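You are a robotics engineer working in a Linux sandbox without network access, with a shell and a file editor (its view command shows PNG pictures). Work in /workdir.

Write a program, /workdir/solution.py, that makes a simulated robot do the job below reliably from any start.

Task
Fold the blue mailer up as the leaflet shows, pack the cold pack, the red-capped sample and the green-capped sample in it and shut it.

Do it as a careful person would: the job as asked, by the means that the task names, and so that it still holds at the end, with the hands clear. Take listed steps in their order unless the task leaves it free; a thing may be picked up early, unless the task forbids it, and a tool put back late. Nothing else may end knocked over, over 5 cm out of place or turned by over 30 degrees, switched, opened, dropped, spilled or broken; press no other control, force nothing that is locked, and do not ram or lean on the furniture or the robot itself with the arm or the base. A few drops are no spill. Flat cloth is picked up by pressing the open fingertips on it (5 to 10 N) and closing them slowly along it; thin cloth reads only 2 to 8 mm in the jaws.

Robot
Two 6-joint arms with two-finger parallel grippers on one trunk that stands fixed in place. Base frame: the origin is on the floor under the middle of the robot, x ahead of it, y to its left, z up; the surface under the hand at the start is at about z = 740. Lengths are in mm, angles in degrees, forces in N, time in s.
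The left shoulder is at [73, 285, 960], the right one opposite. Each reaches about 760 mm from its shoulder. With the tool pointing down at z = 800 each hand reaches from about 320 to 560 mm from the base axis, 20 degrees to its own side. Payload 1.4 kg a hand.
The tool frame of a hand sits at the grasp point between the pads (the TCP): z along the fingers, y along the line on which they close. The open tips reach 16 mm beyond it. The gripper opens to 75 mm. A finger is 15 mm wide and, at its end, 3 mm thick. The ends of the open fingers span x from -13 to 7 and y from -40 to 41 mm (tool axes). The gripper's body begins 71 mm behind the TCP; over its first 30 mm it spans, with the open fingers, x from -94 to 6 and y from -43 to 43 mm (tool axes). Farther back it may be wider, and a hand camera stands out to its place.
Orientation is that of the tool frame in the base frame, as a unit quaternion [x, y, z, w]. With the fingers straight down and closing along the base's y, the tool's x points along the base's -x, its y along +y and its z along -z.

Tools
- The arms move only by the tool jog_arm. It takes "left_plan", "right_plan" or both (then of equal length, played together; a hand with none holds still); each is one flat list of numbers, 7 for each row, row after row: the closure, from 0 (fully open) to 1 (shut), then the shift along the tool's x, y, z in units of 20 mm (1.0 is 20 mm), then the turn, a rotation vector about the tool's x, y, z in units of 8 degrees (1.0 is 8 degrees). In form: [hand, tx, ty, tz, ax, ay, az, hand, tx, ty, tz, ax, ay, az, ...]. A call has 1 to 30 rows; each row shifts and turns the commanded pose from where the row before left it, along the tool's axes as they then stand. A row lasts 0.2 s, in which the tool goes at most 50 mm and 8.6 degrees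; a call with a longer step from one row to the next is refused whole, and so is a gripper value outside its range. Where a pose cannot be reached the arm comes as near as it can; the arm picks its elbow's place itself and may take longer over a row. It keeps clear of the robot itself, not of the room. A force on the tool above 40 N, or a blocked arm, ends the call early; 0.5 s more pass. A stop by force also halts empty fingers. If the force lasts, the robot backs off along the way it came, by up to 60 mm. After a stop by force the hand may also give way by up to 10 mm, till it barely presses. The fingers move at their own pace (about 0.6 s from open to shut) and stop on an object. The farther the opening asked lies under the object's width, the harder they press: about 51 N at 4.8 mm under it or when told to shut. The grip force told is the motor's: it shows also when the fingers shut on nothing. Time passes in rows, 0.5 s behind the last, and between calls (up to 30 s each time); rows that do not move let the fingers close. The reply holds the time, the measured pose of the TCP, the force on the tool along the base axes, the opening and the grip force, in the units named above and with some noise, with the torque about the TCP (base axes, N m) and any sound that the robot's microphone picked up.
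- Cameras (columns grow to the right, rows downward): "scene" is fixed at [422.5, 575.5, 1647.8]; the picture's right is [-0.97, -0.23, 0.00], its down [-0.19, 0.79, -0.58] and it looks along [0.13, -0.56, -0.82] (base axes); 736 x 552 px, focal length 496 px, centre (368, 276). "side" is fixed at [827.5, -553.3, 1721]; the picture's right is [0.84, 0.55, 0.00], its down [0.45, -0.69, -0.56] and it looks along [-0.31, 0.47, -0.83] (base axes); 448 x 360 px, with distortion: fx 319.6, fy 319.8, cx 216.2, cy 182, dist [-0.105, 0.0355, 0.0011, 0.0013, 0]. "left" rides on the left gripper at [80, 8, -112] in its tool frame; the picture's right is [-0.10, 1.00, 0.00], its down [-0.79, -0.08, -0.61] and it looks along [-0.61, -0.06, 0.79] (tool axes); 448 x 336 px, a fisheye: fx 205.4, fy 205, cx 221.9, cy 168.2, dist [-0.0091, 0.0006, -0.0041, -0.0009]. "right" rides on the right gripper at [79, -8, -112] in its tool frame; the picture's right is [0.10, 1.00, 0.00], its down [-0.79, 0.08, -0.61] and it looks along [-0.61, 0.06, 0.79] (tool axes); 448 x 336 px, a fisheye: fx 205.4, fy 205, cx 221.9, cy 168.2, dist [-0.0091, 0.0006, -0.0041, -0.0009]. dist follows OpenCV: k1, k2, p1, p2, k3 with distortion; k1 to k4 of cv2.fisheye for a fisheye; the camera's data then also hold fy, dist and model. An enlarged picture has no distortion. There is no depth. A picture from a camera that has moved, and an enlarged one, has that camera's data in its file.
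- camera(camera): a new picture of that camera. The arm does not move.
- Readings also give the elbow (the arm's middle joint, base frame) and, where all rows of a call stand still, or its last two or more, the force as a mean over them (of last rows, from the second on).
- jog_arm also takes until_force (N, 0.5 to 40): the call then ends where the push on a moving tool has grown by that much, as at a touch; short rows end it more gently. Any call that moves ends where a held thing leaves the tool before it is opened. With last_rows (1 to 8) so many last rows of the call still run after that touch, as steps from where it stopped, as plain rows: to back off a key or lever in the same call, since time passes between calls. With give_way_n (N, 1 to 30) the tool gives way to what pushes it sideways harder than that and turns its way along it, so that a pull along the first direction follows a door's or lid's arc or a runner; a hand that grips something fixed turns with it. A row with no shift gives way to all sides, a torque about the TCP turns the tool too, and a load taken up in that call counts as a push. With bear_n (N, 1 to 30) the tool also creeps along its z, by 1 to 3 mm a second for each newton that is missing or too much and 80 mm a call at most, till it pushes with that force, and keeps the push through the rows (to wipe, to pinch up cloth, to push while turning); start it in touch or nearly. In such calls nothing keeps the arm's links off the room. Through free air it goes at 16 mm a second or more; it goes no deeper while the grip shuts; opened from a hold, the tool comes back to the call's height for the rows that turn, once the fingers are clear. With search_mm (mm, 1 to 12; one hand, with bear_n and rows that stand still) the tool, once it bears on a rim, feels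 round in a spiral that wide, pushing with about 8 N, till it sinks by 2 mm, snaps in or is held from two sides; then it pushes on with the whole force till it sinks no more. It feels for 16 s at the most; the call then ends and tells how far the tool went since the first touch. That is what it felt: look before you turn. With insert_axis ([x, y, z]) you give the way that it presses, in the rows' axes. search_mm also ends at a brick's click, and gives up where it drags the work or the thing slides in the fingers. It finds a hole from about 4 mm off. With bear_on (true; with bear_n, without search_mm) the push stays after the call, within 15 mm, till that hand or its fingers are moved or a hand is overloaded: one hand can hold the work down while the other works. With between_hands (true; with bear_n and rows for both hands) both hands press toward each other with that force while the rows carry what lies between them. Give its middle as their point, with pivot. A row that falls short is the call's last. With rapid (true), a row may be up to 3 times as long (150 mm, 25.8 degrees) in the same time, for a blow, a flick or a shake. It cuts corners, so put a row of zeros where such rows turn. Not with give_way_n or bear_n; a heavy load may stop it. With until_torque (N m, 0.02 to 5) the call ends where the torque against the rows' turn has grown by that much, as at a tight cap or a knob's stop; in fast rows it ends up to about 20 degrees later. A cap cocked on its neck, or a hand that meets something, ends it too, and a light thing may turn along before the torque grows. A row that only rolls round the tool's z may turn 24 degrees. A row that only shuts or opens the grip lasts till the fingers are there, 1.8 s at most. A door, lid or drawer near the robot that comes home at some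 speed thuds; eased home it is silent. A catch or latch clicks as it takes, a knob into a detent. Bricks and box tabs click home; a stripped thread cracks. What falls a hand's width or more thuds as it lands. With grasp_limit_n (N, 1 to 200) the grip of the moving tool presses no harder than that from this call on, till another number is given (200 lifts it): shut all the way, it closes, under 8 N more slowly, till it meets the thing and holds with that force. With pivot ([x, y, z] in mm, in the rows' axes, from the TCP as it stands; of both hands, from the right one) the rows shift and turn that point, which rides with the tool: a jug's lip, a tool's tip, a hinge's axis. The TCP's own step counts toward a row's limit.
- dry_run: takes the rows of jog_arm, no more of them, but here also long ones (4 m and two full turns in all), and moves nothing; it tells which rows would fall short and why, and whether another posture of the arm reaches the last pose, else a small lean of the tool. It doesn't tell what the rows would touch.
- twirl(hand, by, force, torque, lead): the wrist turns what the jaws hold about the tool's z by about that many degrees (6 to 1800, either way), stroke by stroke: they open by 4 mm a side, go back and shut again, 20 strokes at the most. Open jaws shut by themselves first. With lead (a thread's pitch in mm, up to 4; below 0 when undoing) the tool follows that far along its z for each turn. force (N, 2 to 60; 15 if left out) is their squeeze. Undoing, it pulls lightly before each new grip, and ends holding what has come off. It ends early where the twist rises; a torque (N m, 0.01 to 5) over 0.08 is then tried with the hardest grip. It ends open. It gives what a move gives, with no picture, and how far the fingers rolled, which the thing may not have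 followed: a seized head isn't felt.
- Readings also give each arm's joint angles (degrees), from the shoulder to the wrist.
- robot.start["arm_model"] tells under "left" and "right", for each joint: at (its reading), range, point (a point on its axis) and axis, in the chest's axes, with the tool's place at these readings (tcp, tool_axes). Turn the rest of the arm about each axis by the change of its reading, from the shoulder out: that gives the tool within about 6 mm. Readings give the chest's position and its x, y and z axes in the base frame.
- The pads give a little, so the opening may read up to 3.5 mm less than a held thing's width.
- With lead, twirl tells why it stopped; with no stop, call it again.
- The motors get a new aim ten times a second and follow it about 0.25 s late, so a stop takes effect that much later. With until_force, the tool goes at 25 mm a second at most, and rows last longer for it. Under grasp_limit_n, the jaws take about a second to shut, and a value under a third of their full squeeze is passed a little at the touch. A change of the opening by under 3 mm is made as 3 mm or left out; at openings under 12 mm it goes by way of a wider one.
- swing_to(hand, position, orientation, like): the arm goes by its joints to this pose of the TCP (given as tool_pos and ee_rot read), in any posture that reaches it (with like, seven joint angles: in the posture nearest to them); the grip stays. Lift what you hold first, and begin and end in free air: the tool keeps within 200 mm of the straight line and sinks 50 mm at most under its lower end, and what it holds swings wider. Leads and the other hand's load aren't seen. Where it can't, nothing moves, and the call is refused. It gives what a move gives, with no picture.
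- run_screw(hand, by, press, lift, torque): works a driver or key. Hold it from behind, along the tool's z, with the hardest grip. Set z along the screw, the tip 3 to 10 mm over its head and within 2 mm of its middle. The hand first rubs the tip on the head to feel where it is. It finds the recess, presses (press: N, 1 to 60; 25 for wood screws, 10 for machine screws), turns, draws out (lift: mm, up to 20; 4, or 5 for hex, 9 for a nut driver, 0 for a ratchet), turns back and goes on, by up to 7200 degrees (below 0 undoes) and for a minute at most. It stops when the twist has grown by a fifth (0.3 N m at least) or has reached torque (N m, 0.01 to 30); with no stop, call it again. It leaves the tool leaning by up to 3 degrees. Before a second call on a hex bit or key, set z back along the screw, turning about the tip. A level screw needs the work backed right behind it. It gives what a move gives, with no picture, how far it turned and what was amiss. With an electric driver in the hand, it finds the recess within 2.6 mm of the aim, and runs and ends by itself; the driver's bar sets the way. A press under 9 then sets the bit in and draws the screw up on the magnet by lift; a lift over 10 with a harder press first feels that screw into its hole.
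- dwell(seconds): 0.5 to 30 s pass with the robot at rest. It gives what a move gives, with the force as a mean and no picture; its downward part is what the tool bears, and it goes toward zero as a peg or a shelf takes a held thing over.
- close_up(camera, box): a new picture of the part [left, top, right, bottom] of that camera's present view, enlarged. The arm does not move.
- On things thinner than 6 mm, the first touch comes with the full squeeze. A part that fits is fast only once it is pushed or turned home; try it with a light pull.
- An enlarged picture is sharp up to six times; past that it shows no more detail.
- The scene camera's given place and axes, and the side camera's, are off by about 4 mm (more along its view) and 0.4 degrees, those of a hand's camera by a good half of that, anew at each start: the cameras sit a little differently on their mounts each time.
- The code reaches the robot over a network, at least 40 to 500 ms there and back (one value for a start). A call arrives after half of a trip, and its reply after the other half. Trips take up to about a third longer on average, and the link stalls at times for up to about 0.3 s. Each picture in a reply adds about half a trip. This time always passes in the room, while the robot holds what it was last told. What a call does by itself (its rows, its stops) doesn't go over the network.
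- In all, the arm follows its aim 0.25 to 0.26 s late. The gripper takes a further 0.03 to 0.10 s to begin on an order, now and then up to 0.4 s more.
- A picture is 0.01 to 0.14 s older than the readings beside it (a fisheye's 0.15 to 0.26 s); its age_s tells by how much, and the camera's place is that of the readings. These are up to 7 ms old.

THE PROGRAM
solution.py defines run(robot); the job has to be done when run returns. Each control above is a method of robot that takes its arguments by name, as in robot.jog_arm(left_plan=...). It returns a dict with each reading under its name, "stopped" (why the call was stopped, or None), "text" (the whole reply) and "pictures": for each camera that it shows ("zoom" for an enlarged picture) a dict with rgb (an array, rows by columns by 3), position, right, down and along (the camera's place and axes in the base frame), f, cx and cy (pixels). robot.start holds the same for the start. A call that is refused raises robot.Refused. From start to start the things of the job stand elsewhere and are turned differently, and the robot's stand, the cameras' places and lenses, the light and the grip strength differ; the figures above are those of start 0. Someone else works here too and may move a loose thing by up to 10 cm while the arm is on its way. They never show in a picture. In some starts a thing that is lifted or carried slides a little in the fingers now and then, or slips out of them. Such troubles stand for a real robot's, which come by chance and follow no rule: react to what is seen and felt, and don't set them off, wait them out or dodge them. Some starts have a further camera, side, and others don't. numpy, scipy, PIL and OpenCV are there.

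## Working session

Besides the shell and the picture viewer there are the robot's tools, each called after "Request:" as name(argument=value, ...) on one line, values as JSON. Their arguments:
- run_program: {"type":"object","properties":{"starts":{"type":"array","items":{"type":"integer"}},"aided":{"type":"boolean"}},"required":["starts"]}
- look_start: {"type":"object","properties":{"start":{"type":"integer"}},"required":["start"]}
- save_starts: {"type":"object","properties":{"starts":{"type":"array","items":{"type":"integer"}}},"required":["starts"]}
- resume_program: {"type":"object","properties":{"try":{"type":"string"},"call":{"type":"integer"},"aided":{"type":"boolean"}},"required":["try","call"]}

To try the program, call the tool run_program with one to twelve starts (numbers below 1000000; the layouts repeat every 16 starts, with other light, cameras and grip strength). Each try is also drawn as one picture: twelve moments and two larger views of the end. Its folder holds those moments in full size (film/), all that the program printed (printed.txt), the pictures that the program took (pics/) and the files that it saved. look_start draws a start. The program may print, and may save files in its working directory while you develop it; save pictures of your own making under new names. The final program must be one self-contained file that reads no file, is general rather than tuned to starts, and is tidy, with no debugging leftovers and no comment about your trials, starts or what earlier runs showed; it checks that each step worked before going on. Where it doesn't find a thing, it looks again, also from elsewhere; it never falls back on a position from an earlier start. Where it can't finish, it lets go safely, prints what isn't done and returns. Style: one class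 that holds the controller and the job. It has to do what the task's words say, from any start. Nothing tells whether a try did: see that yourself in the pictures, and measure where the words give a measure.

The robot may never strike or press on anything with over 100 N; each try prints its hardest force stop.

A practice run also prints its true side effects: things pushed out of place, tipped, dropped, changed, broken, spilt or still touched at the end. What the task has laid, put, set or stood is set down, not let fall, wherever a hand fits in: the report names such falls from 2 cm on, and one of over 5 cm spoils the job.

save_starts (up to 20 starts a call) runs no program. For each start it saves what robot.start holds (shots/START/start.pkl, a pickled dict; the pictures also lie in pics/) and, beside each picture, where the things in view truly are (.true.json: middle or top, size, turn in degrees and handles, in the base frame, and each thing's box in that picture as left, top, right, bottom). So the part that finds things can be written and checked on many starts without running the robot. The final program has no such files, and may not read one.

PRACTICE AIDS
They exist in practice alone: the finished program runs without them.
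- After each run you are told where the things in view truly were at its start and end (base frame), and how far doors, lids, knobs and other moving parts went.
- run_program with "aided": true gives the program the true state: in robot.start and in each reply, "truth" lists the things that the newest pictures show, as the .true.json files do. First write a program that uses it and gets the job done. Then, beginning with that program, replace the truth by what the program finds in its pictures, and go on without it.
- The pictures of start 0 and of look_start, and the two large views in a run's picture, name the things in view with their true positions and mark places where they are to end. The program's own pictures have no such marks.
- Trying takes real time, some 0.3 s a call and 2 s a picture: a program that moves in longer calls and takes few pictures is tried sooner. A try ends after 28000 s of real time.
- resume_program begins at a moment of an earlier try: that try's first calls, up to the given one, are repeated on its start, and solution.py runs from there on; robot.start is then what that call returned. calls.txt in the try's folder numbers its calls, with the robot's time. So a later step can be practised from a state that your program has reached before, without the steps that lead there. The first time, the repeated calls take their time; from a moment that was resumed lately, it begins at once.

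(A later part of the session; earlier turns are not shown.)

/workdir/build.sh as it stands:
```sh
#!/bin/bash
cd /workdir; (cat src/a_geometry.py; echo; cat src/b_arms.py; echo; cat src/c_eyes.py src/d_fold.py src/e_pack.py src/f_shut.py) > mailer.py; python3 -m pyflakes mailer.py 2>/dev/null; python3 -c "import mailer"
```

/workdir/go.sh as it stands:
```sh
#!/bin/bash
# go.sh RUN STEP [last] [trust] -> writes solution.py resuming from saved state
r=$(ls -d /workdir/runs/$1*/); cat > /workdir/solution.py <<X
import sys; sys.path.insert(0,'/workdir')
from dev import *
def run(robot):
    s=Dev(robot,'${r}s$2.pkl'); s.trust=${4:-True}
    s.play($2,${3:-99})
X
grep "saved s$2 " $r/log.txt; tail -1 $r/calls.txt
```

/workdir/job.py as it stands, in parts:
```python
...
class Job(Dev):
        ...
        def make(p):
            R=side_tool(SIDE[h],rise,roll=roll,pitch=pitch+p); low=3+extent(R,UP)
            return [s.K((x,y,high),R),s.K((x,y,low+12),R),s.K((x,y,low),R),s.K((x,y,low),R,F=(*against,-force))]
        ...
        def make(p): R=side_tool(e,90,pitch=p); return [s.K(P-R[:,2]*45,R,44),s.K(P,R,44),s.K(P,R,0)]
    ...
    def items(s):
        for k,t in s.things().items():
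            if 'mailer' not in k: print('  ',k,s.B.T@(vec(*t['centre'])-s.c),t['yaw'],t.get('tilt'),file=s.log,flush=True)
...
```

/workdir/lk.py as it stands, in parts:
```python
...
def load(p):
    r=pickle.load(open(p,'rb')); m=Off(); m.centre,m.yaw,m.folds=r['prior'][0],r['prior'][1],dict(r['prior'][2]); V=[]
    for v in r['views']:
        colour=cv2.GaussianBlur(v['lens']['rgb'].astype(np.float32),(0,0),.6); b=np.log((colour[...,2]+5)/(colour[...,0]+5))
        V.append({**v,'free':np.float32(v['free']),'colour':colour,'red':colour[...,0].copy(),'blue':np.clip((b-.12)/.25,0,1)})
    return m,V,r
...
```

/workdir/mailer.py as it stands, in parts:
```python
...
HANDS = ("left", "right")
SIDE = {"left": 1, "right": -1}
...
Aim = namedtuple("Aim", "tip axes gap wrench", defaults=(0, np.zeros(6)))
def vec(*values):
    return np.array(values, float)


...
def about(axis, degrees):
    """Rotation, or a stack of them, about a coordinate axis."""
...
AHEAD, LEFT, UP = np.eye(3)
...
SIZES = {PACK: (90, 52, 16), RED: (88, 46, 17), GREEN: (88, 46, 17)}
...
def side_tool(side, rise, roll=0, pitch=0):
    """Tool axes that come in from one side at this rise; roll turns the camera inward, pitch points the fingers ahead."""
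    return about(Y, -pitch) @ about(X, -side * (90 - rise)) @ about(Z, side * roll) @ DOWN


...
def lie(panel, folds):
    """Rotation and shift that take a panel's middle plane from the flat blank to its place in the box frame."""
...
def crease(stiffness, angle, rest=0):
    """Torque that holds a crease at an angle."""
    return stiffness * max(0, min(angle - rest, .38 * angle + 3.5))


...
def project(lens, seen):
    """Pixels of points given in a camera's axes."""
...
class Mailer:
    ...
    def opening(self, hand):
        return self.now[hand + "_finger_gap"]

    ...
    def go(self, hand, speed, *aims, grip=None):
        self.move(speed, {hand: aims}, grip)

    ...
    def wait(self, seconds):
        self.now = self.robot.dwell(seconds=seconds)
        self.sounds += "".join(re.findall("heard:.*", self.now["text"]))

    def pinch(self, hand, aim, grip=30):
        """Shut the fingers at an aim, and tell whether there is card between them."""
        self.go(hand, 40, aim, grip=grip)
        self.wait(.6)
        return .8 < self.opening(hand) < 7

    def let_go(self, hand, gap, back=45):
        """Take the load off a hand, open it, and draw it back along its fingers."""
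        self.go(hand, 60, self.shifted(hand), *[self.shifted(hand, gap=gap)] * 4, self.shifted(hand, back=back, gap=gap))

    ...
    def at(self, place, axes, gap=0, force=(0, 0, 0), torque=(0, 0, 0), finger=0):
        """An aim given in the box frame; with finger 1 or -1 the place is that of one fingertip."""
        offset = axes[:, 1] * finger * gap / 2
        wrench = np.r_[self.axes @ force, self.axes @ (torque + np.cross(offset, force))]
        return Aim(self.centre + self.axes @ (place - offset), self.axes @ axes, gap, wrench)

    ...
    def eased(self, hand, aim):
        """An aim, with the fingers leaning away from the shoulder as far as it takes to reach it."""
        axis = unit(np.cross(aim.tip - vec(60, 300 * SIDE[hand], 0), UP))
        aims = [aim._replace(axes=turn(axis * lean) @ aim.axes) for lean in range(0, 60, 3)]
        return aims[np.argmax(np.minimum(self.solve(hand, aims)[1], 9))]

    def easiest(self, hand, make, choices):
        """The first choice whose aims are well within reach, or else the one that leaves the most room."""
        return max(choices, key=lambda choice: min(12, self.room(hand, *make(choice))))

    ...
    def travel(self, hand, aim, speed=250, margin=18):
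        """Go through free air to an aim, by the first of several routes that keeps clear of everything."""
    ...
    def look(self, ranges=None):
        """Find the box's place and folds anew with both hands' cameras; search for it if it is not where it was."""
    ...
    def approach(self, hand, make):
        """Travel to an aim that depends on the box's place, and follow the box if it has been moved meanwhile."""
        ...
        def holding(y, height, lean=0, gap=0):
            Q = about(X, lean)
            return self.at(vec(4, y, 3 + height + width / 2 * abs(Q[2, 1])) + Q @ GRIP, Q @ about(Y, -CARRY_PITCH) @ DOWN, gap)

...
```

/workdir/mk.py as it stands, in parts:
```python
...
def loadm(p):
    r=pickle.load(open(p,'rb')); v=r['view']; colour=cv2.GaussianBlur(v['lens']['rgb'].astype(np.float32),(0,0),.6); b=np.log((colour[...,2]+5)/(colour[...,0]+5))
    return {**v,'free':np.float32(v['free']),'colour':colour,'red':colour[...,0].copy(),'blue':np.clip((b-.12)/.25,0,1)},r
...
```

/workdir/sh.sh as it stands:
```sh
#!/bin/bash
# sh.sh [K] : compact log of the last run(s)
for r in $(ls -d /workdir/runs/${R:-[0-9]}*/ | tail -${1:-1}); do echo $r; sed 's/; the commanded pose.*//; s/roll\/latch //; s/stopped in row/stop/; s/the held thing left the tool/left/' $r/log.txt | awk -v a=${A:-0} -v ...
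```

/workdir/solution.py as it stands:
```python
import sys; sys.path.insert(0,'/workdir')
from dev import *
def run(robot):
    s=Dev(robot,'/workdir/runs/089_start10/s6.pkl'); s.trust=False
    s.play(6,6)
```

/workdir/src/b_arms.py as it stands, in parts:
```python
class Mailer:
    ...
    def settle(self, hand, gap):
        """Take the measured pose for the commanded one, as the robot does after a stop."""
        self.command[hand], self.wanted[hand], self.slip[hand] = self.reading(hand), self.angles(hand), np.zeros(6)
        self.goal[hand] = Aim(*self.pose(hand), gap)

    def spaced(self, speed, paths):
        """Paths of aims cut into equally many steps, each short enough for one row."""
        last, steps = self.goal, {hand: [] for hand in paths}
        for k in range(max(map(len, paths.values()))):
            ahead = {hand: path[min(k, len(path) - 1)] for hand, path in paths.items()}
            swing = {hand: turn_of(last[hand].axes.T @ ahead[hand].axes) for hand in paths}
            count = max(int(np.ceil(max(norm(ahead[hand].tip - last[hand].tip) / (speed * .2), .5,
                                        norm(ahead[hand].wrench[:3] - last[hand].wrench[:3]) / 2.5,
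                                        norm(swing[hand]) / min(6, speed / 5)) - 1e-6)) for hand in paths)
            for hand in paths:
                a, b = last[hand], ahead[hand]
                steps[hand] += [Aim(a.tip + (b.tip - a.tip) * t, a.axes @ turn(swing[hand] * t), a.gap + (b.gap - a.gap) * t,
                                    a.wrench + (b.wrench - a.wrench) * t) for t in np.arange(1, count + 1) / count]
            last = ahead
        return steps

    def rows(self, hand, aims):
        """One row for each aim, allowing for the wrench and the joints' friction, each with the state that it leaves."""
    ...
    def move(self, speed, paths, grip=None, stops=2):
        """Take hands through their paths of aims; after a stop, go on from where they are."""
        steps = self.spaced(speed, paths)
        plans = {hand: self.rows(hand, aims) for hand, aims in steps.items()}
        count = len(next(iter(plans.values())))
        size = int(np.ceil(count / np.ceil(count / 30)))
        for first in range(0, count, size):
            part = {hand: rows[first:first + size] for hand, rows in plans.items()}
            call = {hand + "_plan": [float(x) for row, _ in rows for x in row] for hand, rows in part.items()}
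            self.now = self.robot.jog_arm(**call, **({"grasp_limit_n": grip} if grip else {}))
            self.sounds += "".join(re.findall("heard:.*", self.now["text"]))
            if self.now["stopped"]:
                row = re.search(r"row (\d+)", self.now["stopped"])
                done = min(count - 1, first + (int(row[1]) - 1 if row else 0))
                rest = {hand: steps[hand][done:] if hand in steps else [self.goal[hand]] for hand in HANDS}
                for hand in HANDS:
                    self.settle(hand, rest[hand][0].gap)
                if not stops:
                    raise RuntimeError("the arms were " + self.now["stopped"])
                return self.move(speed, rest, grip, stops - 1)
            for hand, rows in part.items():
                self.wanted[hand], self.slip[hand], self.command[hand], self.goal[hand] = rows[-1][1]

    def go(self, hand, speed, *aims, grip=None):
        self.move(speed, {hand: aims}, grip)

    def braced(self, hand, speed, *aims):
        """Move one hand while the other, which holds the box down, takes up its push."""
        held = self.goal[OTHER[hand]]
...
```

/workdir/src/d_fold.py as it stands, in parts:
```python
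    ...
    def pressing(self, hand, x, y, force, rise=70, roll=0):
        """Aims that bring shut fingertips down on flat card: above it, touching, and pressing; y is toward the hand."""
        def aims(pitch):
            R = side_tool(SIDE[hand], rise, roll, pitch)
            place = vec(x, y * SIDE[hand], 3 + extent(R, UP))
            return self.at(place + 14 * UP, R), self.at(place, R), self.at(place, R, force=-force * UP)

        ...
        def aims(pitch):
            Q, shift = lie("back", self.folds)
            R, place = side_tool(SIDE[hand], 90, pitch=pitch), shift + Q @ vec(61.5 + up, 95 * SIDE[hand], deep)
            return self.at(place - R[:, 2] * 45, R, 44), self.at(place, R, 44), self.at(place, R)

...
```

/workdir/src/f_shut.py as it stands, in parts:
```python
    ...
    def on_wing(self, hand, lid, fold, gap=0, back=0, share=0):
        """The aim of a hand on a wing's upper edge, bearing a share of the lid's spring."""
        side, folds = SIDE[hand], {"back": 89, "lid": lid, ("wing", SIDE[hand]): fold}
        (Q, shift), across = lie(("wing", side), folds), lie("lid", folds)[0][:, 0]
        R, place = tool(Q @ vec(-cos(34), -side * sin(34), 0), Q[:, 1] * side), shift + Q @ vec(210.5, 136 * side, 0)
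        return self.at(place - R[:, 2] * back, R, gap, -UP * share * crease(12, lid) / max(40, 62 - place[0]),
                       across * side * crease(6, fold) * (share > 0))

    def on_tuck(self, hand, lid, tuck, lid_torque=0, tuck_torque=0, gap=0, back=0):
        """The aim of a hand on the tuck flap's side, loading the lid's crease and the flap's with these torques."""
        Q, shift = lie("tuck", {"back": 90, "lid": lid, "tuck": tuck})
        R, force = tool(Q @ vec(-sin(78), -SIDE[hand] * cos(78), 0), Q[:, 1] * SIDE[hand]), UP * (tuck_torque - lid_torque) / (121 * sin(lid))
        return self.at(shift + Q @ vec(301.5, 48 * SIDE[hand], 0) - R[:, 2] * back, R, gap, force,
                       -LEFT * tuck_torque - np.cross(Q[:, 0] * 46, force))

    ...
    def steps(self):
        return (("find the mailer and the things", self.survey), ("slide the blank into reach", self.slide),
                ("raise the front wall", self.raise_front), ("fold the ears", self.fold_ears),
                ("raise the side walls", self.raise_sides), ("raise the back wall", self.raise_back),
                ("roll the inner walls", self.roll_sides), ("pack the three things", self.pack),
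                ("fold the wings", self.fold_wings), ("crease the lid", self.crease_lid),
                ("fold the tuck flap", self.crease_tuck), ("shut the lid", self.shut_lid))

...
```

```bash
cd /workdir && python3 - <<'E'
import re
def sub(f,a,b,n=1):
    s=open(f).read(); assert s.count(a)>=1,(f,a); assert n!=1 or s.count(a)==1,(f,a,s.count(a)); open(f,'w').write(s.replace(a,b))
B,C,D,E_,F='src/b_arms.py','src/c_eyes.py','src/d_fold.py','src/e_pack.py','src/f_shut.py'
sub(B,'''            for hand, rows in part.items():
                self.wanted[hand], self.slip[hand], self.command[hand], self.goal[hand] = rows[-1][1]
''','''            for hand, rows in part.items():
                self.wanted[hand], self.slip[hand], self.command[hand], self.goal[hand] = rows[-1][1]
            short = [hand for hand in part if hand + " hand out of reach" in self.now["text"]]
            for hand in short:
                self.anchor_command(hand)
            if short and first + size < count:
                return self.move(speed, {hand: aims[first + size:] for hand, aims in steps.items()}, grip, stops)
''')
sub(B,'''    def spaced(self''','''    def anchor_command(self, hand):
        """After a row that fell short the commanded pose is unknown: set it to the measured one."""
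        self.now = self.robot.swing_to(hand=hand, position=self.now[hand + "_tool_pos"], orientation=self.now[hand + "_ee_rot"],
                                       like=self.now[hand + "_joint angles"])
        self.settle(hand, self.goal[hand].gap)

    def spaced(self''')
E
./build.sh; grep -n "out of reach" runs/*/log.txt | cut -c1-220 | tail -8; python3 - <<'E'
import pickle
d=pickle.load(open('/workdir/runs/089_start10/s9.pkl','rb')); print([k for k in d['now']]); print(d['now']['text'][:1500])
E
```

```text
runs/036_start6/log.txt:1:  >> 18.2 left hand out of reach, approached as far as the arm can: row 4 (row 4: the arm would meet the other arm; short by 5.0 mm and 1.0 degrees)
runs/068_start6/log.txt:37:  >> 520.1 left hand out of reach, approached as far as the arm can: row 2 (row 2: the arm would meet the robot's body; short by 5.0 mm and 1.0 degrees)
runs/089_start10/log.txt:421:1118 >> right hand out of reach, approached as far as the arm can: row 4 (row 4: the arm would meet the other arm; short by 7.0 mm and 0.0 degrees)
runs/089_start10/log.txt:425:1124 >> right hand out of reach, approached as far as the arm can: row 2 (row 2: the arm would meet the other arm; short by 9.0 mm and 1.0 degrees)
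runs/089_start2/log.txt:32:108 >> right hand out of reach, approached as far as the arm can: row 8 (row 8: the arm would meet the robot's body; short by 9.0 mm and 1.0 degrees)
['stopped', 'text', 'time_s', 'left_tool_pos', 'left_ee_rot', 'left_force', 'left_ft_torque', 'left_finger_gap', 'left_finger_force', 'left_joint angles', 'left_elbow', 'right_tool_pos', 'right_ee_rot', 'right_force', 'right_ft_torque', 'right_finger_gap', 'right_finger_force', 'right_joint angles', 'right_elbow', "left joints allow a turn about the tool's z of", "right joints allow a turn about the tool's z of", 'chest position', 'chest axes', 'stops so far', 'truth', 'pictures']
time_s: 1102.4
left_tool_pos: [403.9, 92.0, 838.9]
left_ee_rot: [-0.078, 0.798, -0.005, 0.598]
left_force: [1.2, -1.6, 3.3]
left_ft_torque: [0.23, 0.09, 0.03]
left_finger_gap: 2.4
left_finger_force: 29.4
left_joint angles: [47.7, 26.2, 0.0, 146.7, -56.7, 139.8, 26.7]
left_elbow: [151.9, 198.9, 1197.0]
right_tool_pos: [398.6, -59.3, 847.3]
right_ee_rot: [0.095, 0.791, 0.046, 0.602]
right_force: [1.9, 2.2, 2.6]
right_ft_torque: [-0.3, 0.1, 0.02]
right_finger_gap: 2.4
right_finger_force: 29.9
right_joint angles: [51.5, 26.4, 0.0, 143.8, -54.7, 141.2, 31.6]
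right_elbow: [144.9, -192.9, 1197.1]
left joints allow a turn about the tool's z of: [40.0, -90.0]
right joints allow a turn about the tool's z of: [80.0, -30.0]
chest position: [0.1, -0.1, 960.0]
chest axes: [[1.0, 0.0, 0.0], [0.0, 1.0, 0.0], [0.0, 0.0, 1.0]]
stops so far: 2
```

```bash
cd /workdir && cat > ed.py <<'E'
def sub(f,a,b,n=1):
    f={'A':'a_geometry','B':'b_arms','C':'c_eyes','D':'d_fold','E':'e_pack','F':'f_shut'}.get(f); f='/workdir/src/'+f+'.py'
    s=open(f).read(); assert s.count(a)>=1,(f,a); assert n!=1 or s.count(a)==1,(f,a,s.count(a)); open(f,'w').write(s.replace(a,b))
E
python3 - <<'E'
from ed import sub
sub('B','anchor_command','renew_command',2)
sub('C','''    def approach(self, hand, make):
        """Travel to an aim that depends on the box's place, and follow the box if it has been moved meanwhile."""
        for _ in range(3):
            centre = self.centre
            self.travel(hand, make())
            self.look()
            if norm(self.centre - centre) < 8:
                return
''','''    def approach(self, hands, make):
        """Take hands to aims that depend on the box's place, and follow the box if it has been moved meanwhile."""
        for _ in range(3):
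            centre = self.centre
            for hand in hands:
                self.travel(hand, make(hand))
            self.look()
            if norm(self.centre - centre) < 8:
                return

    def take(self, hands, make, gap, grip=30):
        """Pinch card at aims that depend on the box's place, coming along the fingers; after a miss, look and try again."""
        def opened(hand, back=0):
            tip, axes, _, _ = make(hand)
            return Aim(tip - axes[:, 2] * back, axes, gap)

        for _ in range(3):
            self.approach(hands, lambda hand: self.eased(hand, opened(hand, 45)))
            self.move(70, {hand: [opened(hand)] for hand in hands})
            if self.pinch({hand: make(hand) for hand in hands}, grip):
                return
            for hand in hands:
                self.let_go(hand, gap)
        raise RuntimeError("the fingers miss the card")
''')
sub('B','''    def pinch(self, hand, aim, grip=30):
        """Shut the fingers at an aim, and tell whether there is card between them."""
        self.go(hand, 40, aim, grip=grip)
        self.wait(.6)
        return .8 < self.opening(hand) < 7
''','''    def pinch(self, aims, grip=30):
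        """Shut hands at their aims, and tell whether each has card between its fingers."""
        self.move(40, {hand: [aim] for hand, aim in aims.items()}, grip)
        self.wait(.6)
        return all(.8 < self.opening(hand) < 7 for hand in aims)
''')
sub('D','self.approach(hand, lambda: self.pressing(hand, *spot)[0])','self.approach([hand], lambda _: self.pressing(hand, *spot)[0])')
sub('D','''            for hand in HANDS:
                self.travel(hand, self.pressing(hand, 0, 135, 8)[0])
''','''            self.approach(HANDS, lambda hand: self.pressing(hand, 0, 135, 8)[0])
''')
sub('D','self.pinch(hand, holding(0, 0, 0), 20)','self.pinch({hand: holding(0, 0, 0)}, 20)')
sub('D','self.pinch(hand, end)','self.pinch({hand: end})')
sub('D','''        def aims(pitch):
            Q, shift = lie("back", self.folds)
            R, place = side_tool(SIDE[hand], 90, pitch=pitch), shift + Q @ vec(61.5 + up, 95 * SIDE[hand], deep)
            return self.at(place - R[:, 2] * 45, R, 44), self.at(place, R, 44), self.at(place, R)

        above, astride, shut = aims(self.easiest(hand, aims, pitches))
        self.travel(hand, above)
        self.go(hand, 80, astride)
        if not self.pinch(hand, shut, 200):
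            raise RuntimeError("a back ear is missed")
''','''        def aims(pitch):
            Q, shift = lie("back", self.folds)
            R, place = side_tool(SIDE[hand], 90, pitch=pitch), shift + Q @ vec(61.5 + up, 95 * SIDE[hand], deep)
            return self.at(place, R), self.at(place - R[:, 2] * 45, R)

        self.take([hand], lambda _: aims(self.easiest(hand, aims, pitches))[0], 44, 200)
''')
sub('D','''        self.look({"back": (30, self.folds["back"], 60)})
        pass_to''','''        pass_to''')
sub('F','''        for hand in HANDS:
            self.travel(hand, self.eased(hand, self.on_wing(hand, lid, 0, 36, 40)))
        self.move(60, {hand: [self.on_wing(hand, lid, 0, 36)] for hand in HANDS})
        self.move(40, {hand: [self.on_wing(hand, lid, 0)] for hand in HANDS}, grip=30)
        self.wait(.6)
        if not all(.8 < self.opening(hand) < 7 for hand in HANDS):
            raise RuntimeError("a wing is missed")
''','''        self.take(HANDS, lambda hand: self.on_wing(hand, lid, 0), 36)
''')
sub('F','''    def on_wing(self, hand, lid, fold, gap=0, back=0, share=0):''','''    def on_wing(self, hand, lid, fold, share=0):''')
sub('F','''        return self.at(place - R[:, 2] * back, R, gap, -UP * share * crease(12, lid) / max(40, 62 - place[0]),
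                       across * side * crease(6, fold) * (share > 0))''','''        return self.at(place, R, 0, -UP * share * crease(12, lid) / max(40, 62 - place[0]), across * side * crease(6, fold) * (share > 0))''')
sub('F','''    def on_tuck(self, hand, lid, tuck, lid_torque=0, tuck_torque=0, gap=0, back=0):''','''    def on_tuck(self, hand, lid, tuck, lid_torque=0, tuck_torque=0):''')
sub('F','''        return self.at(shift + Q @ vec(301.5, 48 * SIDE[hand], 0) - R[:, 2] * back, R, gap, force,
                       -LEFT * tuck_torque - np.cross(Q[:, 0] * 46, force))''','''        return self.at(shift + Q @ vec(301.5, 48 * SIDE[hand], 0), R, 0, force, -LEFT * tuck_torque - np.cross(Q[:, 0] * 46, force))''')
sub('F','''        self.travel(hand, on_tuck(41, 0, gap=40, back=50))
        self.go(hand, 60, on_tuck(41, 0, gap=40))
        if not self.pinch(hand, on_tuck(41, 0)):
            raise RuntimeError("the tuck flap is missed")
''','''        self.take([hand], lambda _: on_tuck(41, 0), 40)
''')
E
./build.sh; cat u1.py | head -30; sed -n 1,12p src/f_shut.py >/dev/null; ./go.sh 089_start10 9 9 False
```

```text
import pickle,json,time,sys
from mailer import *
np.set_printoptions(precision=1,suppress=True,linewidth=200)
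class Fake:
    class Refused(Exception): pass
    def __init__(s,start): s.start=start
    def camera(s,camera): return {'pictures':{camera:s.start['pictures'][camera]}}
def load(n):
    st=pickle.load(open(f'shots/{n}/start.pkl','rb')); t={}
    for c in ('scene','left','right'):
        j=json.load(open(f'shots/{n}/pics/000_{c}.true.json')); t.update({x['name']:x for x in (j if isinstance(j,list) else j['things'])})
    return Mailer(Fake(st)),t
def draw(m,v,folds=None):
    o=cv2.resize(v['lens']['rgb'][...,::-1],None,fx=2,fy=2); o=(o*(.6+.4*cv2.resize(v['free'],None,fx=2,fy=2))[...,None]).astype('u1')
    panel,_,px,fa,line=m.showing(v,folds or m.folds); st=m.strengths(v,px,fa,line,1.5)[0].max(1)
    for p,s,l in zip(px,st,line): cv2.circle(o,tuple(int(x) for x in p*2+1),2,((0,255,255) if l else (0,255,0)) if s>.07 else ((255,0,255) if l else (0,0,255)),-1)
    return o
if __name__=='__main__':
    ims=[]
    for n in range(16):
        m,t=load(n); t0=time.time(); V=[m.view(h) for h in HANDS]; m.search(V,220,24); t1=time.time(); b=t['blue mailer']
        o=f"{n} {m.centre[:2]-b['centre'][:2]} {m.yaw-b['yaw']-90:.1f} {t1-t0:.1f}s"
        for v in V:
            v['slack']=20; m.fit([v],(30,30,22,14,8,4,3,3),{},roam=.01); f,e=m.support([v],m.folds); o+=f" {f.sum():.0f}/{e.sum():.0f}"
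            if n in(0,3,9): ims.append(draw(m,v))
        print(o,f"{time.time()-t1:.1f}s")
    cv2.imwrite('/tmp/a.png',cv2.resize(np.vstack([np.hstack(ims[0::2]),np.hstack(ims[1::2])]),None,fx=.6,fy=.6,interpolation=cv2.INTER_AREA))
1102 saved s9 442
485 1222.7 s close_up
```

Request:
resume_program(try="089_start10", call=442, aided=true)

```text
start 10: the program ran to its end; ended at 1183 s after 33 calls; force stops 0; side effects: lab box left roll is still touched; picture: runs/091_start10/film.png
truly, at the start (base frame, mm): blue mailer middle [349.0, 61.0, 741.0], turned -90.0 degrees; cold pack middle [339.0, 470.0, 748.0], turned 175.0 degrees; blue mailer inside top [353.0, 61.0, 743.0], turned -90.0 degrees; red-capped sample middle [285.0, -261.0, 748.0], turned -137.0 degrees; green-capped sample middle [402.0, -340.0, 748.0], turned -95.0 degrees; blue mailer right inner wall middle [349.0, -153.0, 741.0], turned to 0.0 degrees (shut 90.0, open 0.0); blue mailer right wall top middle [349.0, -114.0, 741.0], turned to 0.0 degrees (shut 90.0, open 0.0); blue mailer left front ear middle [252.0, 184.0, 741.0], turned to -0.0 degrees (shut 90.0, open 0.0); blue mailer left outer wall middle [349.0, 196.0, 741.0], turned to 0.0 degrees (shut 90.0, open 0.0); blue mailer right outer wall middle [349.0, -74.0, 741.0], turned to 0.0 degrees (shut 90.0, open 0.0); blue mailer front wall middle [251.0, 61.0, 741.0], turned to 0.0 degrees (shut 90.0, open 0.0); blue mailer right front ear middle [252.0, -62.0, 741.0], turned to -0.0 degrees (shut 90.0, open 0.0); blue mailer left wall top middle [349.0, 236.0, 741.0], turned to 0.0 degrees (shut 90.0, open 0.0); blue mailer left inner wall middle [349.0, 275.0, 741.0], turned to 0.0 degrees (shut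 90.0, open 0.0); blue mailer left back ear middle [446.0, 184.0, 741.0], turned to 0.0 degrees (shut 90.0, open 0.0); blue mailer right back ear middle [446.0, -61.0, 741.0], turned to 0.0 degrees (shut 90.0, open 0.0)
truly, at the end (base frame, mm): blue mailer middle [442.0, 14.0, 741.0], turned -91.0 degrees; cold pack middle [448.0, 70.0, 751.0], turned 179.0 degrees; blue mailer inside top [446.0, 14.0, 743.0], turned -91.0 degrees; red-capped sample middle [444.0, -43.0, 751.0], turned -178.0 degrees; green-capped sample middle [446.0, 11.0, 751.0], turned -177.0 degrees; blue mailer left wall top middle [443.0, 109.0, 815.0], turned to 79.8 degrees (shut 90.0, open 0.0); blue mailer left lid wing middle [442.0, 102.0, 838.0], turned to 88.4 degrees (shut 90.0, open 0.0); blue mailer left back ear middle [476.0, 109.0, 776.0], turned to 89.6 degrees (shut 90.0, open 0.0); blue mailer left inner wall middle [443.0, 106.0, 780.0], turned to 100.1 degrees (shut 90.0, open 0.0); blue mailer left outer wall middle [443.0, 113.0, 778.0], turned to 89.8 degrees (shut 90.0, open 0.0); blue mailer left front ear middle [409.0, 110.0, 777.0], turned to 89.6 degrees (shut 90.0, open 0.0); blue mailer lid middle [460.0, 14.0, 857.0], turned to 43.5 degrees (shut 90.0, open 0.0); blue mailer back wall middle [503.0, 14.0, 778.0], turned to 90.9 degrees (shut 90.0, open 0.0); blue mailer front wall middle [380.0, 15.0, 778.0], turned to 89.6 degrees (shut 90.0, open 0.0); blue mailer tuck flap middle [388.0, 15.0, 912.0], turned to 24.6 degrees (shut 90.0, open 0.0); blue mailer right lid wing middle [440.0, -73.0, 838.0], turned to 88.3 degrees (shut 90.0, open 0.0)
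truly, parts that move: blue mailer right inner wall turns from 90 (shut) to 0 (open) degrees: 0 at the start, 0 to 130 on the way, 101.1 at the end; blue mailer right wall top turns from 90 (shut) to 0 (open) degrees: 0 at the start, 0 to 80.6 on the way, 78.1 at the end; blue mailer left front ear turns from 90 (shut) to 0 (open) degrees: -0 at the start, -0 to 90 on the way, 89.6 at the end; blue mailer left outer wall turns from 90 (shut) to 0 (open) degrees: 0 at the start, 0 to 90.4 on the way, 89.8 at the end; blue mailer right outer wall turns from 90 (shut) to 0 (open) degrees: 0 at the start, 0 to 90.4 on the way, 89.7 at the end; blue mailer front wall turns from 90 (shut) to 0 (open) degrees: 0 at the start, 0 to 89.6 on the way, 89.6 at the end; blue mailer right front ear turns from 90 (shut) to 0 (open) degrees: -0 at the start, -0 to 91.7 on the way, 89.6 at the end; blue mailer left wall top turns from 90 (shut) to 0 (open) degrees: 0 at the start, 0 to 80.4 on the way, 79.8 at the end
```

```bash
cd /workdir && W=200 ./sh.sh; grep -n swing runs/091_start10/calls.txt
```

```text
/workdir/runs/091_start10/
1102 ==== 9 crease the lid
1105 crease_lid l[-25 82 97] e[-2 -1 -4] g2 F[0 0 -3] lw=96
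1106 crease_lid/leave_wing r[-24 -87 98] e[-0 0 -2] g2 rw=90
1109 leave_wing/let_go r[-66 -86 110] e[1 1 -2] g14 F=89 lid=40 rw=88
1111 crease_lid/leave_wing r[-66 -165 126] e[0 1 -1] g14
1119 approach/travel r[-77 -59 230] e[0 -1 -4] g38 B=91
1119 LOOK crease_lid/take/approach [0.71 0.73] d[-0.4 0.9] 0.3 lfe 81/90 li 91/100 rt 85/78
1123 >> right hand out of reach, approached as far as the arm can: row 3 (row 3: the arm would meet the other arm; short by 6.0 mm and 0.0 degrees)
1124 crease_lid/take r[-58 -53 212] e[0 0 0] g38
1126 take/pinch r[-49 -50 200] e[-1 -2 -1] g13
1127 wait 0.6 [2.4 2.4]
1128 >> right hand out of reach, approached as far as the arm can: row 1 (row 1: the arm would meet the other arm; short by 12.0 mm and 2.0 degrees)
1130 crease_lid r[-48 -49 200] e[0 0 0] g2
1131 crease_lid/leave_wing l[-25 87 97] e[-2 0 -3] g2 lw=90
1134 leave_wing/let_go l[-67 89 111] e[0 3 -1] g14 lw=88
1135 crease_lid/leave_wing l[-66 167 128] e[1 0 1] g14
1140 park/travel l[-5 287 149] e[1 2 -1] g14
1140 LOOK crease_lid [0.83] d[1.1 -1.1] 0.3 lid 40/39 lt 85/79 rt 85/78 ri 91/101
1146 crease_lid r[-98 -47 127] e[-2 1 -4] g2 F[0 0 -3] lid=70 red[445 -43 751 -178 0] gre[447 12 751 -177 0]
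1146 LOOK crease_lid [0.67 0.68 0.67 0.67] d[0.5 -2.7] -0.1 lid 69/70 lfe 80/90 lt 85/79 rt 85/78 ri 91/101
1154 press/travel l[45 116 98] e[1 1 1] g0
1157 anchor/press l[45 97 76] e[1 4 -2] g0 F[0 0 -16]
1161 crease_lid r[-52 -46 188] e[0 2 6] g3 F[0 0 7] l[45 97 76] e[1 4 -3] g0 F[0 0 -16] lid=33 tuck=45 box[443 15 744 0 1] red[445 -43 755 -178 1] gre[447 12 754 -176 1]
1167 wait 5 [0.0 2.8]
1169 crease_lid r[-69 -48 175] e[-0 -0 1] g2 F[0 0 -1] l[45 96 76] e[1 3 -2] g0 F[0 0 -16] lid=44 tuck=26 box[442 14 741 -1 0] red[444 -43 751 -178 0] gre[446 11 751 -177 0]
1172 crease_lid/let_go r[-109 -57 190] e[1 0 0] g40
1181 park/travel r[10 -285 151] e[1 -0 1] g40
1181 LOOK crease_lid [0.82] d[1.1 1.0] -0.4 lid 45/44 tuck 27/25 lfe 80/90 lt 85/80 li 91/100 rt 85/78
1181 saved s10 475
452:452 1124.1 s swing_to
456:456 1129.5 s swing_to
```

```bash
cd /workdir && R=089_start2 A=696 B=880 W=190 ./sh.sh | grep -v "park/travel"; R=089_start0 A=804 B=870 W=190 ./sh.sh | grep -v "park/travel"
```

```text
/workdir/runs/089_start2/
696 LOOK roll_sides [0.88] d[0.4 -0.1] 0.1 F 88/89? B 89/89? lt 89/80 li 90/99 rt 89/81 ri 90/98
696 saved s7 309
696 ==== 7 pack the three things
696 LOOK pack/stow [0.87] d[0.2 -0.0] 0.1 lt 88/80 li 91/99 rt 88/81 ri 90/98
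702 find/travel l[0 483 139] e[0 -0 -1] g75
702 MATCH pick/find col 0.73 [348 425] 158 d[-3 3] -0
704 pick/travel l[-31 484 55] e[2 -2 -2] g75 col[334 481 748 160 0]
704 MATCH stow/pick col 0.72 [322 481] 160 d[-1 -2] -0
706 pick/travel l[-57 542 56] e[1 -1 -1] g75
706 MATCH stow/pick col 0.69 [318 487] 160 d[-5 4] -0
710 pick/travel l[-59 547 35] e[3 -1 -2] g72
711 stow/pick l[-58 547 6] e[4 -1 -1] g72
713 stow/pick l[-61 546 4] e[1 -2 -3] g52
714 wait 0.6 [51.8 30.0]
722 stow/pick l[-53 537 4] e[2 -2 -3] g52 col[331 485 748 -90 0]
725 pick/let_go l[-51 543 47] e[4 -5 -4] g72
725 LOOK pack/stow [0.82] d[1.3 0.7] -0.0 rt 88/81 ri 90/98
732 find/travel l[-29 546 139] e[4 2 -1] g75
732 MATCH pick/find col 0.70 [318 489] 90 d[-3 2] -0
740 pick/travel l[-56 539 55] e[2 -2 -2] g75
740 MATCH stow/pick col 0.69 [320 491] 90 d[-1 4] -0
741 pick/travel l[-53 540 35] e[3 -2 -2] g72
743 stow/pick l[-54 540 4] e[2 -2 -3] g72
745 stow/pick l[-53 541 4] e[3 -1 -3] g52
746 wait 0.6 [51.8 30.0]
747 stow/pick l[-55 541 39] e[1 -1 -4] g52 col[332 485 783 -90 1]
751 stow/put l[1 163 45] e[4 -2 -1] g52 col[401 104 790 -179 1]
752 stow/put l[-4 163 98] e[-1 -2 -4] g52 col[395 104 843 -180 0]
754 stow/put l[-6 35 100] e[-3 -0 -2] g52 col[395 -24 845 -179 0]
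756 stow/put l[-5 33 35] e[-2 -2 -1] g52 col[396 -26 779 -179 0]
758 stow/put l[-5 51 15] e[-2 -1 -0] g52 col[396 -8 759 -179 12]
759 stow/put l[-5 51 15] e[-2 -1 -0] g57 box[394 -59 741 1 0] col[396 -7 751 -179 0]
760 wait 0.5 [56.6 30.0] B=89
761 stow/put l[-4 49 30] e[-1 0 -5] g57
762 stow/put l[-3 35 107] e[0 0 -3] g57
770 in_box/travel l[-9 94 107] e[1 -1 2] g0
770 MATCH stow/in_box col 0.69 [390 -5] 2 d[3 -0] 1
774 LOOK pack/stow [0.86] d[0.2 0.1] -0.1 lt 86/80 li 91/99 rfe 84/90 rt 87/81 ri 91/98
779 find/travel r[-100 -317 142] e[-3 1 2] g75
779 MATCH pick/find red 0.85 [268 -377] 154 d[-2 0] 1
782 pick/travel r[-128 -314 59] e[2 -0 2] g75
782 MATCH stow/pick red 0.67 [268 -377] 154 d[-2 0] 1
783 pick/travel r[-133 -312 37] e[-3 2 0] g65
785 stow/pick r[-133 -313 10] e[-3 2 3] g65
787 stow/pick r[-134 -312 10] e[-4 2 3] g46
788 wait 0.6 [0.0 45.5]
792 stow/pick r[-126 -306 9] e[-2 5 2] g46 red[273 -380 749 89 0]
795 pick/let_go r[-122 -329 50] e[2 -0 2] g66
795 LOOK pack/stow [0.85] d[2.2 -0.6] 0.3 lt 86/80 li 91/99 rfe 84/90 rt 87/81 ri 91/98
801 find/travel r[-100 -316 142] e[3 0 2] g75
801 MATCH pick/find red 0.83 [266 -377] 90 d[-1 0] 1
805 pick/travel r[-133 -307 56] e[-3 2 -1] g75
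805 MATCH stow/pick red 0.63 [266 -365] 90 d[-1 12] 1
806 pick/travel r[-132 -295 57] e[-2 2 0] g75
806 MATCH stow/pick red 0.68 [266 -365] 90 d[-1 12] 1
808 pick/travel r[-132 -296 37] e[-3 1 -0] g66
810 stow/pick r[-132 -296 7] e[-2 1 -0] g66
812 stow/pick r[-133 -296 5] e[-4 1 -2] g46
813 wait 0.6 [0.0 45.5]
814 stow/pick r[-127 -296 43] e[2 1 0] g46 red[276 -380 787 91 1]
820 stow/put r[-5 -165 47] e[-2 -0 1] g46 red[417 -223 791 -178 1]
822 stow/put r[-5 -164 102] e[-2 1 0] g46 red[417 -223 845 -177 1]
824 stow/put r[-6 -37 105] e[-3 -0 3] g46 red[412 -96 848 -177 1]
825 stow/put r[-8 -38 35] e[-5 -1 -1] g46 red[411 -96 778 -178 1]
827 stow/put r[-7 -56 14] e[-4 -1 -0] g46 box[396 -58 741 2 0] red[412 -114 757 -177 12]
828 stow/put r[-8 -56 14] e[-5 -1 -0] g51 red[411 -116 751 -177 0]
830 wait 0.5 [0.0 50.7]
831 stow/put r[-3 -51 35] e[0 1 1] g51
832 stow/put r[-2 -37 112] e[1 0 2] g51
839 in_box/travel r[-11 -95 106] e[-1 0 1] g0
839 MATCH stow/in_box red 0.84 [401 -112] 186 d[-1 2] 3
839 LOOK pack/stow [0.85] d[0.4 0.7] -0.1 rfe 84/90 ri 91/98
844 find/travel r[-0 -367 143] e[2 -1 3] g75
844 MATCH pick/find gre 0.86 [381 -423] 180 d[-0 -1] -1
847 pick/travel r[-34 -363 57] e[-2 3 -0] g75
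847 MATCH stow/pick gre 0.77 [379 -421] 182 d[-2 1] 1
848 pick/travel r[-38 -360 36] e[-4 4 -1] g66
850 stow/pick r[-37 -362 7] e[-3 2 0] g66
852 stow/pick r[-38 -361 5] e[-3 3 -2] g46 gre[388 -421 749 -180 0]
853 wait 0.6 [0.0 45.9]
855 stow/pick r[-34 -362 43] e[0 2 -0] g46 gre[391 -423 786 -180 0]
857 stow/put r[-1 -163 48] e[2 2 2] g46 gre[415 -221 792 -179 0]
858 stow/put r[-3 -164 101] e[0 1 -1] g46 gre[413 -221 844 -179 1]
861 stow/put r[-4 -2 103] e[-1 0 1] g46 gre[404 -60 846 -179 0]
862 stow/put r[-7 -3 34] e[-4 -1 -2] g46 gre[401 -61 776 -179 1]
864 stow/put r[-7 -4 11] e[-4 -1 1] g46 gre[401 -61 753 -179 1]
865 stow/put r[-7 -4 10] e[-4 -1 -0] g51 col[398 -4 751 -178 0]
866 wait 0.5 [0.0 51.1]
867 stow/put r[-1 -0 33] e[2 3 3] g51
868 stow/put r[-3 -0 109] e[0 2 -1] g51
875 in_box/travel r[-11 -94 108] e[-1 1 3] g0
875 MATCH stow/in_box gre 0.64 [390 -70] 164 d[-3 -11] -17
880 LOOK pack [0.88] d[0.2 -0.5] -0.1 lid 0/0? lt 85/80 li 91/99 rfe 84/90 ri 91/98
880 saved s8 409
880 ==== 8 fold the wings
/workdir/runs/089_start0/
804 in_box/travel r[-9 -95 104] e[1 0 -1] g0
804 MATCH stow/in_box red 0.72 [422 -153] 182 d[1 0] 1
804 LOOK pack/stow [0.90] d[0.4 -0.0] -0.2 ri 91/96
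807 find/travel r[128 -337 135] e[1 3 -5] g75
807 MATCH pick/find gre 0.77 [547 -433] 60 d[14 0] -1
811 pick/travel r[110 -341 48] e[-0 4 -9] g75
811 MATCH stow/pick gre 0.74 [535 -431] 60 d[2 2] -1
812 pick/travel r[99 -339 48] e[-0 4 -9] g75
812 MATCH stow/pick gre 0.75 [535 -431] 60 d[2 2] -1
813 pick/travel r[103 -342 39] e[4 1 2] g67
815 stow/pick r[100 -341 6] e[1 2 -1] g67
817 stow/pick r[101 -341 4] e[2 2 -3] g46
818 wait 0.6 [0.0 45.5]
819 stow/pick r[96 -338 33] e[-2 4 -10] g46 gre[546 -419 776 62 1]
822 >> stop 8 (right hand): left
824 stow/put l[13 288 148] e[0 1 -2] g0 r[-2 -165 46] e[1 -0 0] g0 gre[499 -347 748 33 0]
824 stow/put r[-2 -165 46] e[1 -0 0] g0
829 in_box/travel r[-9 -95 104] e[1 -0 -1] g0
829 MATCH stow/in_box gre 0.26 [429 -147] 164 d[-54 211] 132
829 LOOK pack/stow [0.90] d[0.3 -0.4] -0.3 ri 91/96
833 find/travel r[126 -335 139] e[-2 2 -1] g75
833 MATCH pick/find gre 0.85 [491 -359] 32 d[8 -1] -0
836 pick/travel r[57 -266 54] e[1 0 -3] g75
836 MATCH stow/pick gre 0.70 [483 -357] 30 d[0 1] -2
838 pick/travel r[52 -264 40] e[4 -0 3] g66
839 stow/pick r[51 -263 10] e[3 -0 3] g66
841 stow/pick r[50 -264 8] e[2 -0 1] g46
842 wait 0.6 [0.0 45.9]
843 stow/pick r[47 -263 40] e[-1 1 -3] g46 gre[495 -346 781 33 1]
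845 stow/put r[-4 -165 45] e[-1 -0 -1] g46 gre[440 -254 785 6 1]
846 stow/put r[-4 -165 98] e[-1 -0 -4] g46 gre[439 -253 839 6 1]
848 stow/put r[-4 -2 101] e[-1 0 -1] g46 gre[429 -91 841 6 0]
850 stow/put r[-3 -1 37] e[-0 1 1] g46 gre[429 -90 777 6 0]
851 stow/put r[-4 -2 11] e[-1 0 1] g46 gre[429 -91 752 6 0]
852 stow/put r[-3 -1 11] e[0 2 1] g51 col[430 -33 751 1 0] red[436 -147 751 -175 0]
853 wait 0.5 [0.0 51.1]
854 stow/put r[-5 -4 27] e[-2 -1 -3] g51
856 stow/put r[-3 -1 106] e[0 1 -4] g51
863 in_box/travel r[-10 -95 107] e[-0 -0 2] g0
863 MATCH stow/in_box gre 0.60 [449 -59] 272 d[32 42] -93
863 LOOK pack/stow [0.90] d[0.0 0.3] -0.3 
868 find/travel r[27 -5 205] e[-2 -1 2] g75 lid=-2
868 MATCH pick/find gre 0.47 [417 -100] 4 d[-0 1] -1
```

```bash
cd /workdir && cat mk.py; python3 mk.py '089*' 2>&1 | cut -c1-150 | tail -70
```

```text
import pickle,glob,sys
from mailer import *
def loadm(p):
    r=pickle.load(open(p,'rb')); v=r['view']; colour=cv2.GaussianBlur(v['lens']['rgb'].astype(np.float32),(0,0),.6); b=np.log((colour[...,2]+5)/(colour[...,0]+5))
    return {**v,'free':np.float32(v['free']),'colour':colour,'red':colour[...,0].copy(),'blue':np.clip((b-.12)/.25,0,1)},r
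if __name__=='__main__':
    for d in sorted(sum((glob.glob('runs/'+g) for g in sys.argv[1].split()),[])):
        o=d[5:]+': '
        for p in sorted(glob.glob(d+'/match*')):
            v,r=loadm(p); n=r['args'][0]; sc,c,yaw=Mailer.match(v,*r['args'][:3],r['args'][2]<=70); k=180 if n==PACK else 360
            o+=f"{p[-7:-4]}{n[0]}{'B' if r['args'][2]<=70 else ''} {sc:.2f}"
            if r['truth']: tc,ty=r['truth']; o+=f"({norm((c-tc)[:2]):.0f},{abs((yaw-ty+k/2)%k-k/2):.0f})"
            o+='; '
        print(o)
089_start0: 058c 0.77(2,0); 060r 0.78(0,0); 062g 0.43(34,29); 064g 0.55(7,3); 066g 0.83(2,1); 356c 0.79(3,0); 358c 0.68(4,0); 374cB 0.79(5,1); 379r 0.
089_start10: 058c 0.79(1,0); 060r 0.52(1,4); 062r 0.77(1,0); 064g 0.80(2,0); 351c 0.79(3,0); 353c 0.83(5,0); 369cB 0.85(4,1); 374r 0.80(2,0); 376r 0.7
089_start2: 058c 0.81(3,0); 060r 0.46(0,1); 062r 0.74(1,1); 064g 0.87(2,1); 313c 0.84(4,0); 315c 0.85(2,0); 317c 0.81(3,0); 328c 0.82(3,0); 331c 0.77(
```

```bash
cd /workdir && python3 mk.py '089*' 2>&1 | fold -w 220
```

```text
089_start0: 058c 0.77(2,0); 060r 0.78(0,0); 062g 0.43(34,29); 064g 0.55(7,3); 066g 0.83(2,1); 356c 0.79(3,0); 358c 0.68(4,0); 374cB 0.79(5,1); 379r 0.78(2,0); 381r 0.63(4,2); 397rB 0.94(1,1); 401g 0.77(13,1); 403g 0.65(6
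,1); 405g 0.68(6,1); 414gB 0.30(218,134); 418g 0.85(8,0); 420g 0.64(1,2); 436gB 0.85(0,1); 440g 0.95(2,1); 442g 0.00(553,15); 444g 0.00(120,93); 446g 0.00(491,15); 448g 0.00(655,15); 450g 0.93(3,1); 
089_start10: 058c 0.79(1,0); 060r 0.52(1,4); 062r 0.77(1,0); 064g 0.80(2,0); 351c 0.79(3,0); 353c 0.83(5,0); 369cB 0.85(4,1); 374r 0.80(2,0); 376r 0.73(2,2); 386r 0.79(2,0); 388r 0.79(3,0); 404rB 0.94(1,1); 408g 0.85(2,0
); 410g 0.75(3,0); 427gB 0.86(1,1); 
089_start2: 058c 0.81(3,0); 060r 0.46(0,1); 062r 0.74(1,1); 064g 0.87(2,1); 313c 0.84(4,0); 315c 0.85(2,0); 317c 0.81(3,0); 328c 0.82(3,0); 331c 0.77(2,0); 347cB 0.88(4,1); 352r 0.82(2,1); 354r 0.64(2,1); 364r 0.80(1,1);
 366r 0.56(14,1); 368r 0.60(8,1); 384rB 0.95(2,1); 388g 0.85(1,1); 390g 0.76(2,1); 406gB 0.86(1,1); 
```

```bash
cd /workdir && python3 - <<'E'
from mk import *
ims=[]
for p in ('089_start2/match366','089_start2/match364','089_start0/match381','089_start0/match403','089_start0/match064','089_start0/match358'):
    v,r=loadm('runs/'+p+'.pkl'); o=cv2.resize(v['lens']['rgb'][...,::-1],None,fx=1.2,fy=1.2); o=(o*(.7+.3*cv2.resize(v['free'],None,fx=1.2,fy=1.2))[...,None]).astype('u1')
    n=r['args'][0]; L,W,H=SIZES[n]
    for (c,y),col in ((r['truth'],(0,255,255)),):
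        P=np.array([c+about(Z,y)@vec(a*L/2,b*W/2,0)+UP*h for h in (0,H) for a,b in((1,1),(1,-1),(-1,-1),(-1,1))]); px=project(v['lens'],(P-v['eye'])@v['frame'])*1.2
        for q in px: cv2.circle(o,tuple(int(x) for x in q),2,col,-1)
    ims.append(o)
cv2.imwrite('/tmp/a.png',np.vstack([np.hstack(ims[:3]),np.hstack(ims[3:])]))
E
```

```text
(no output)
```

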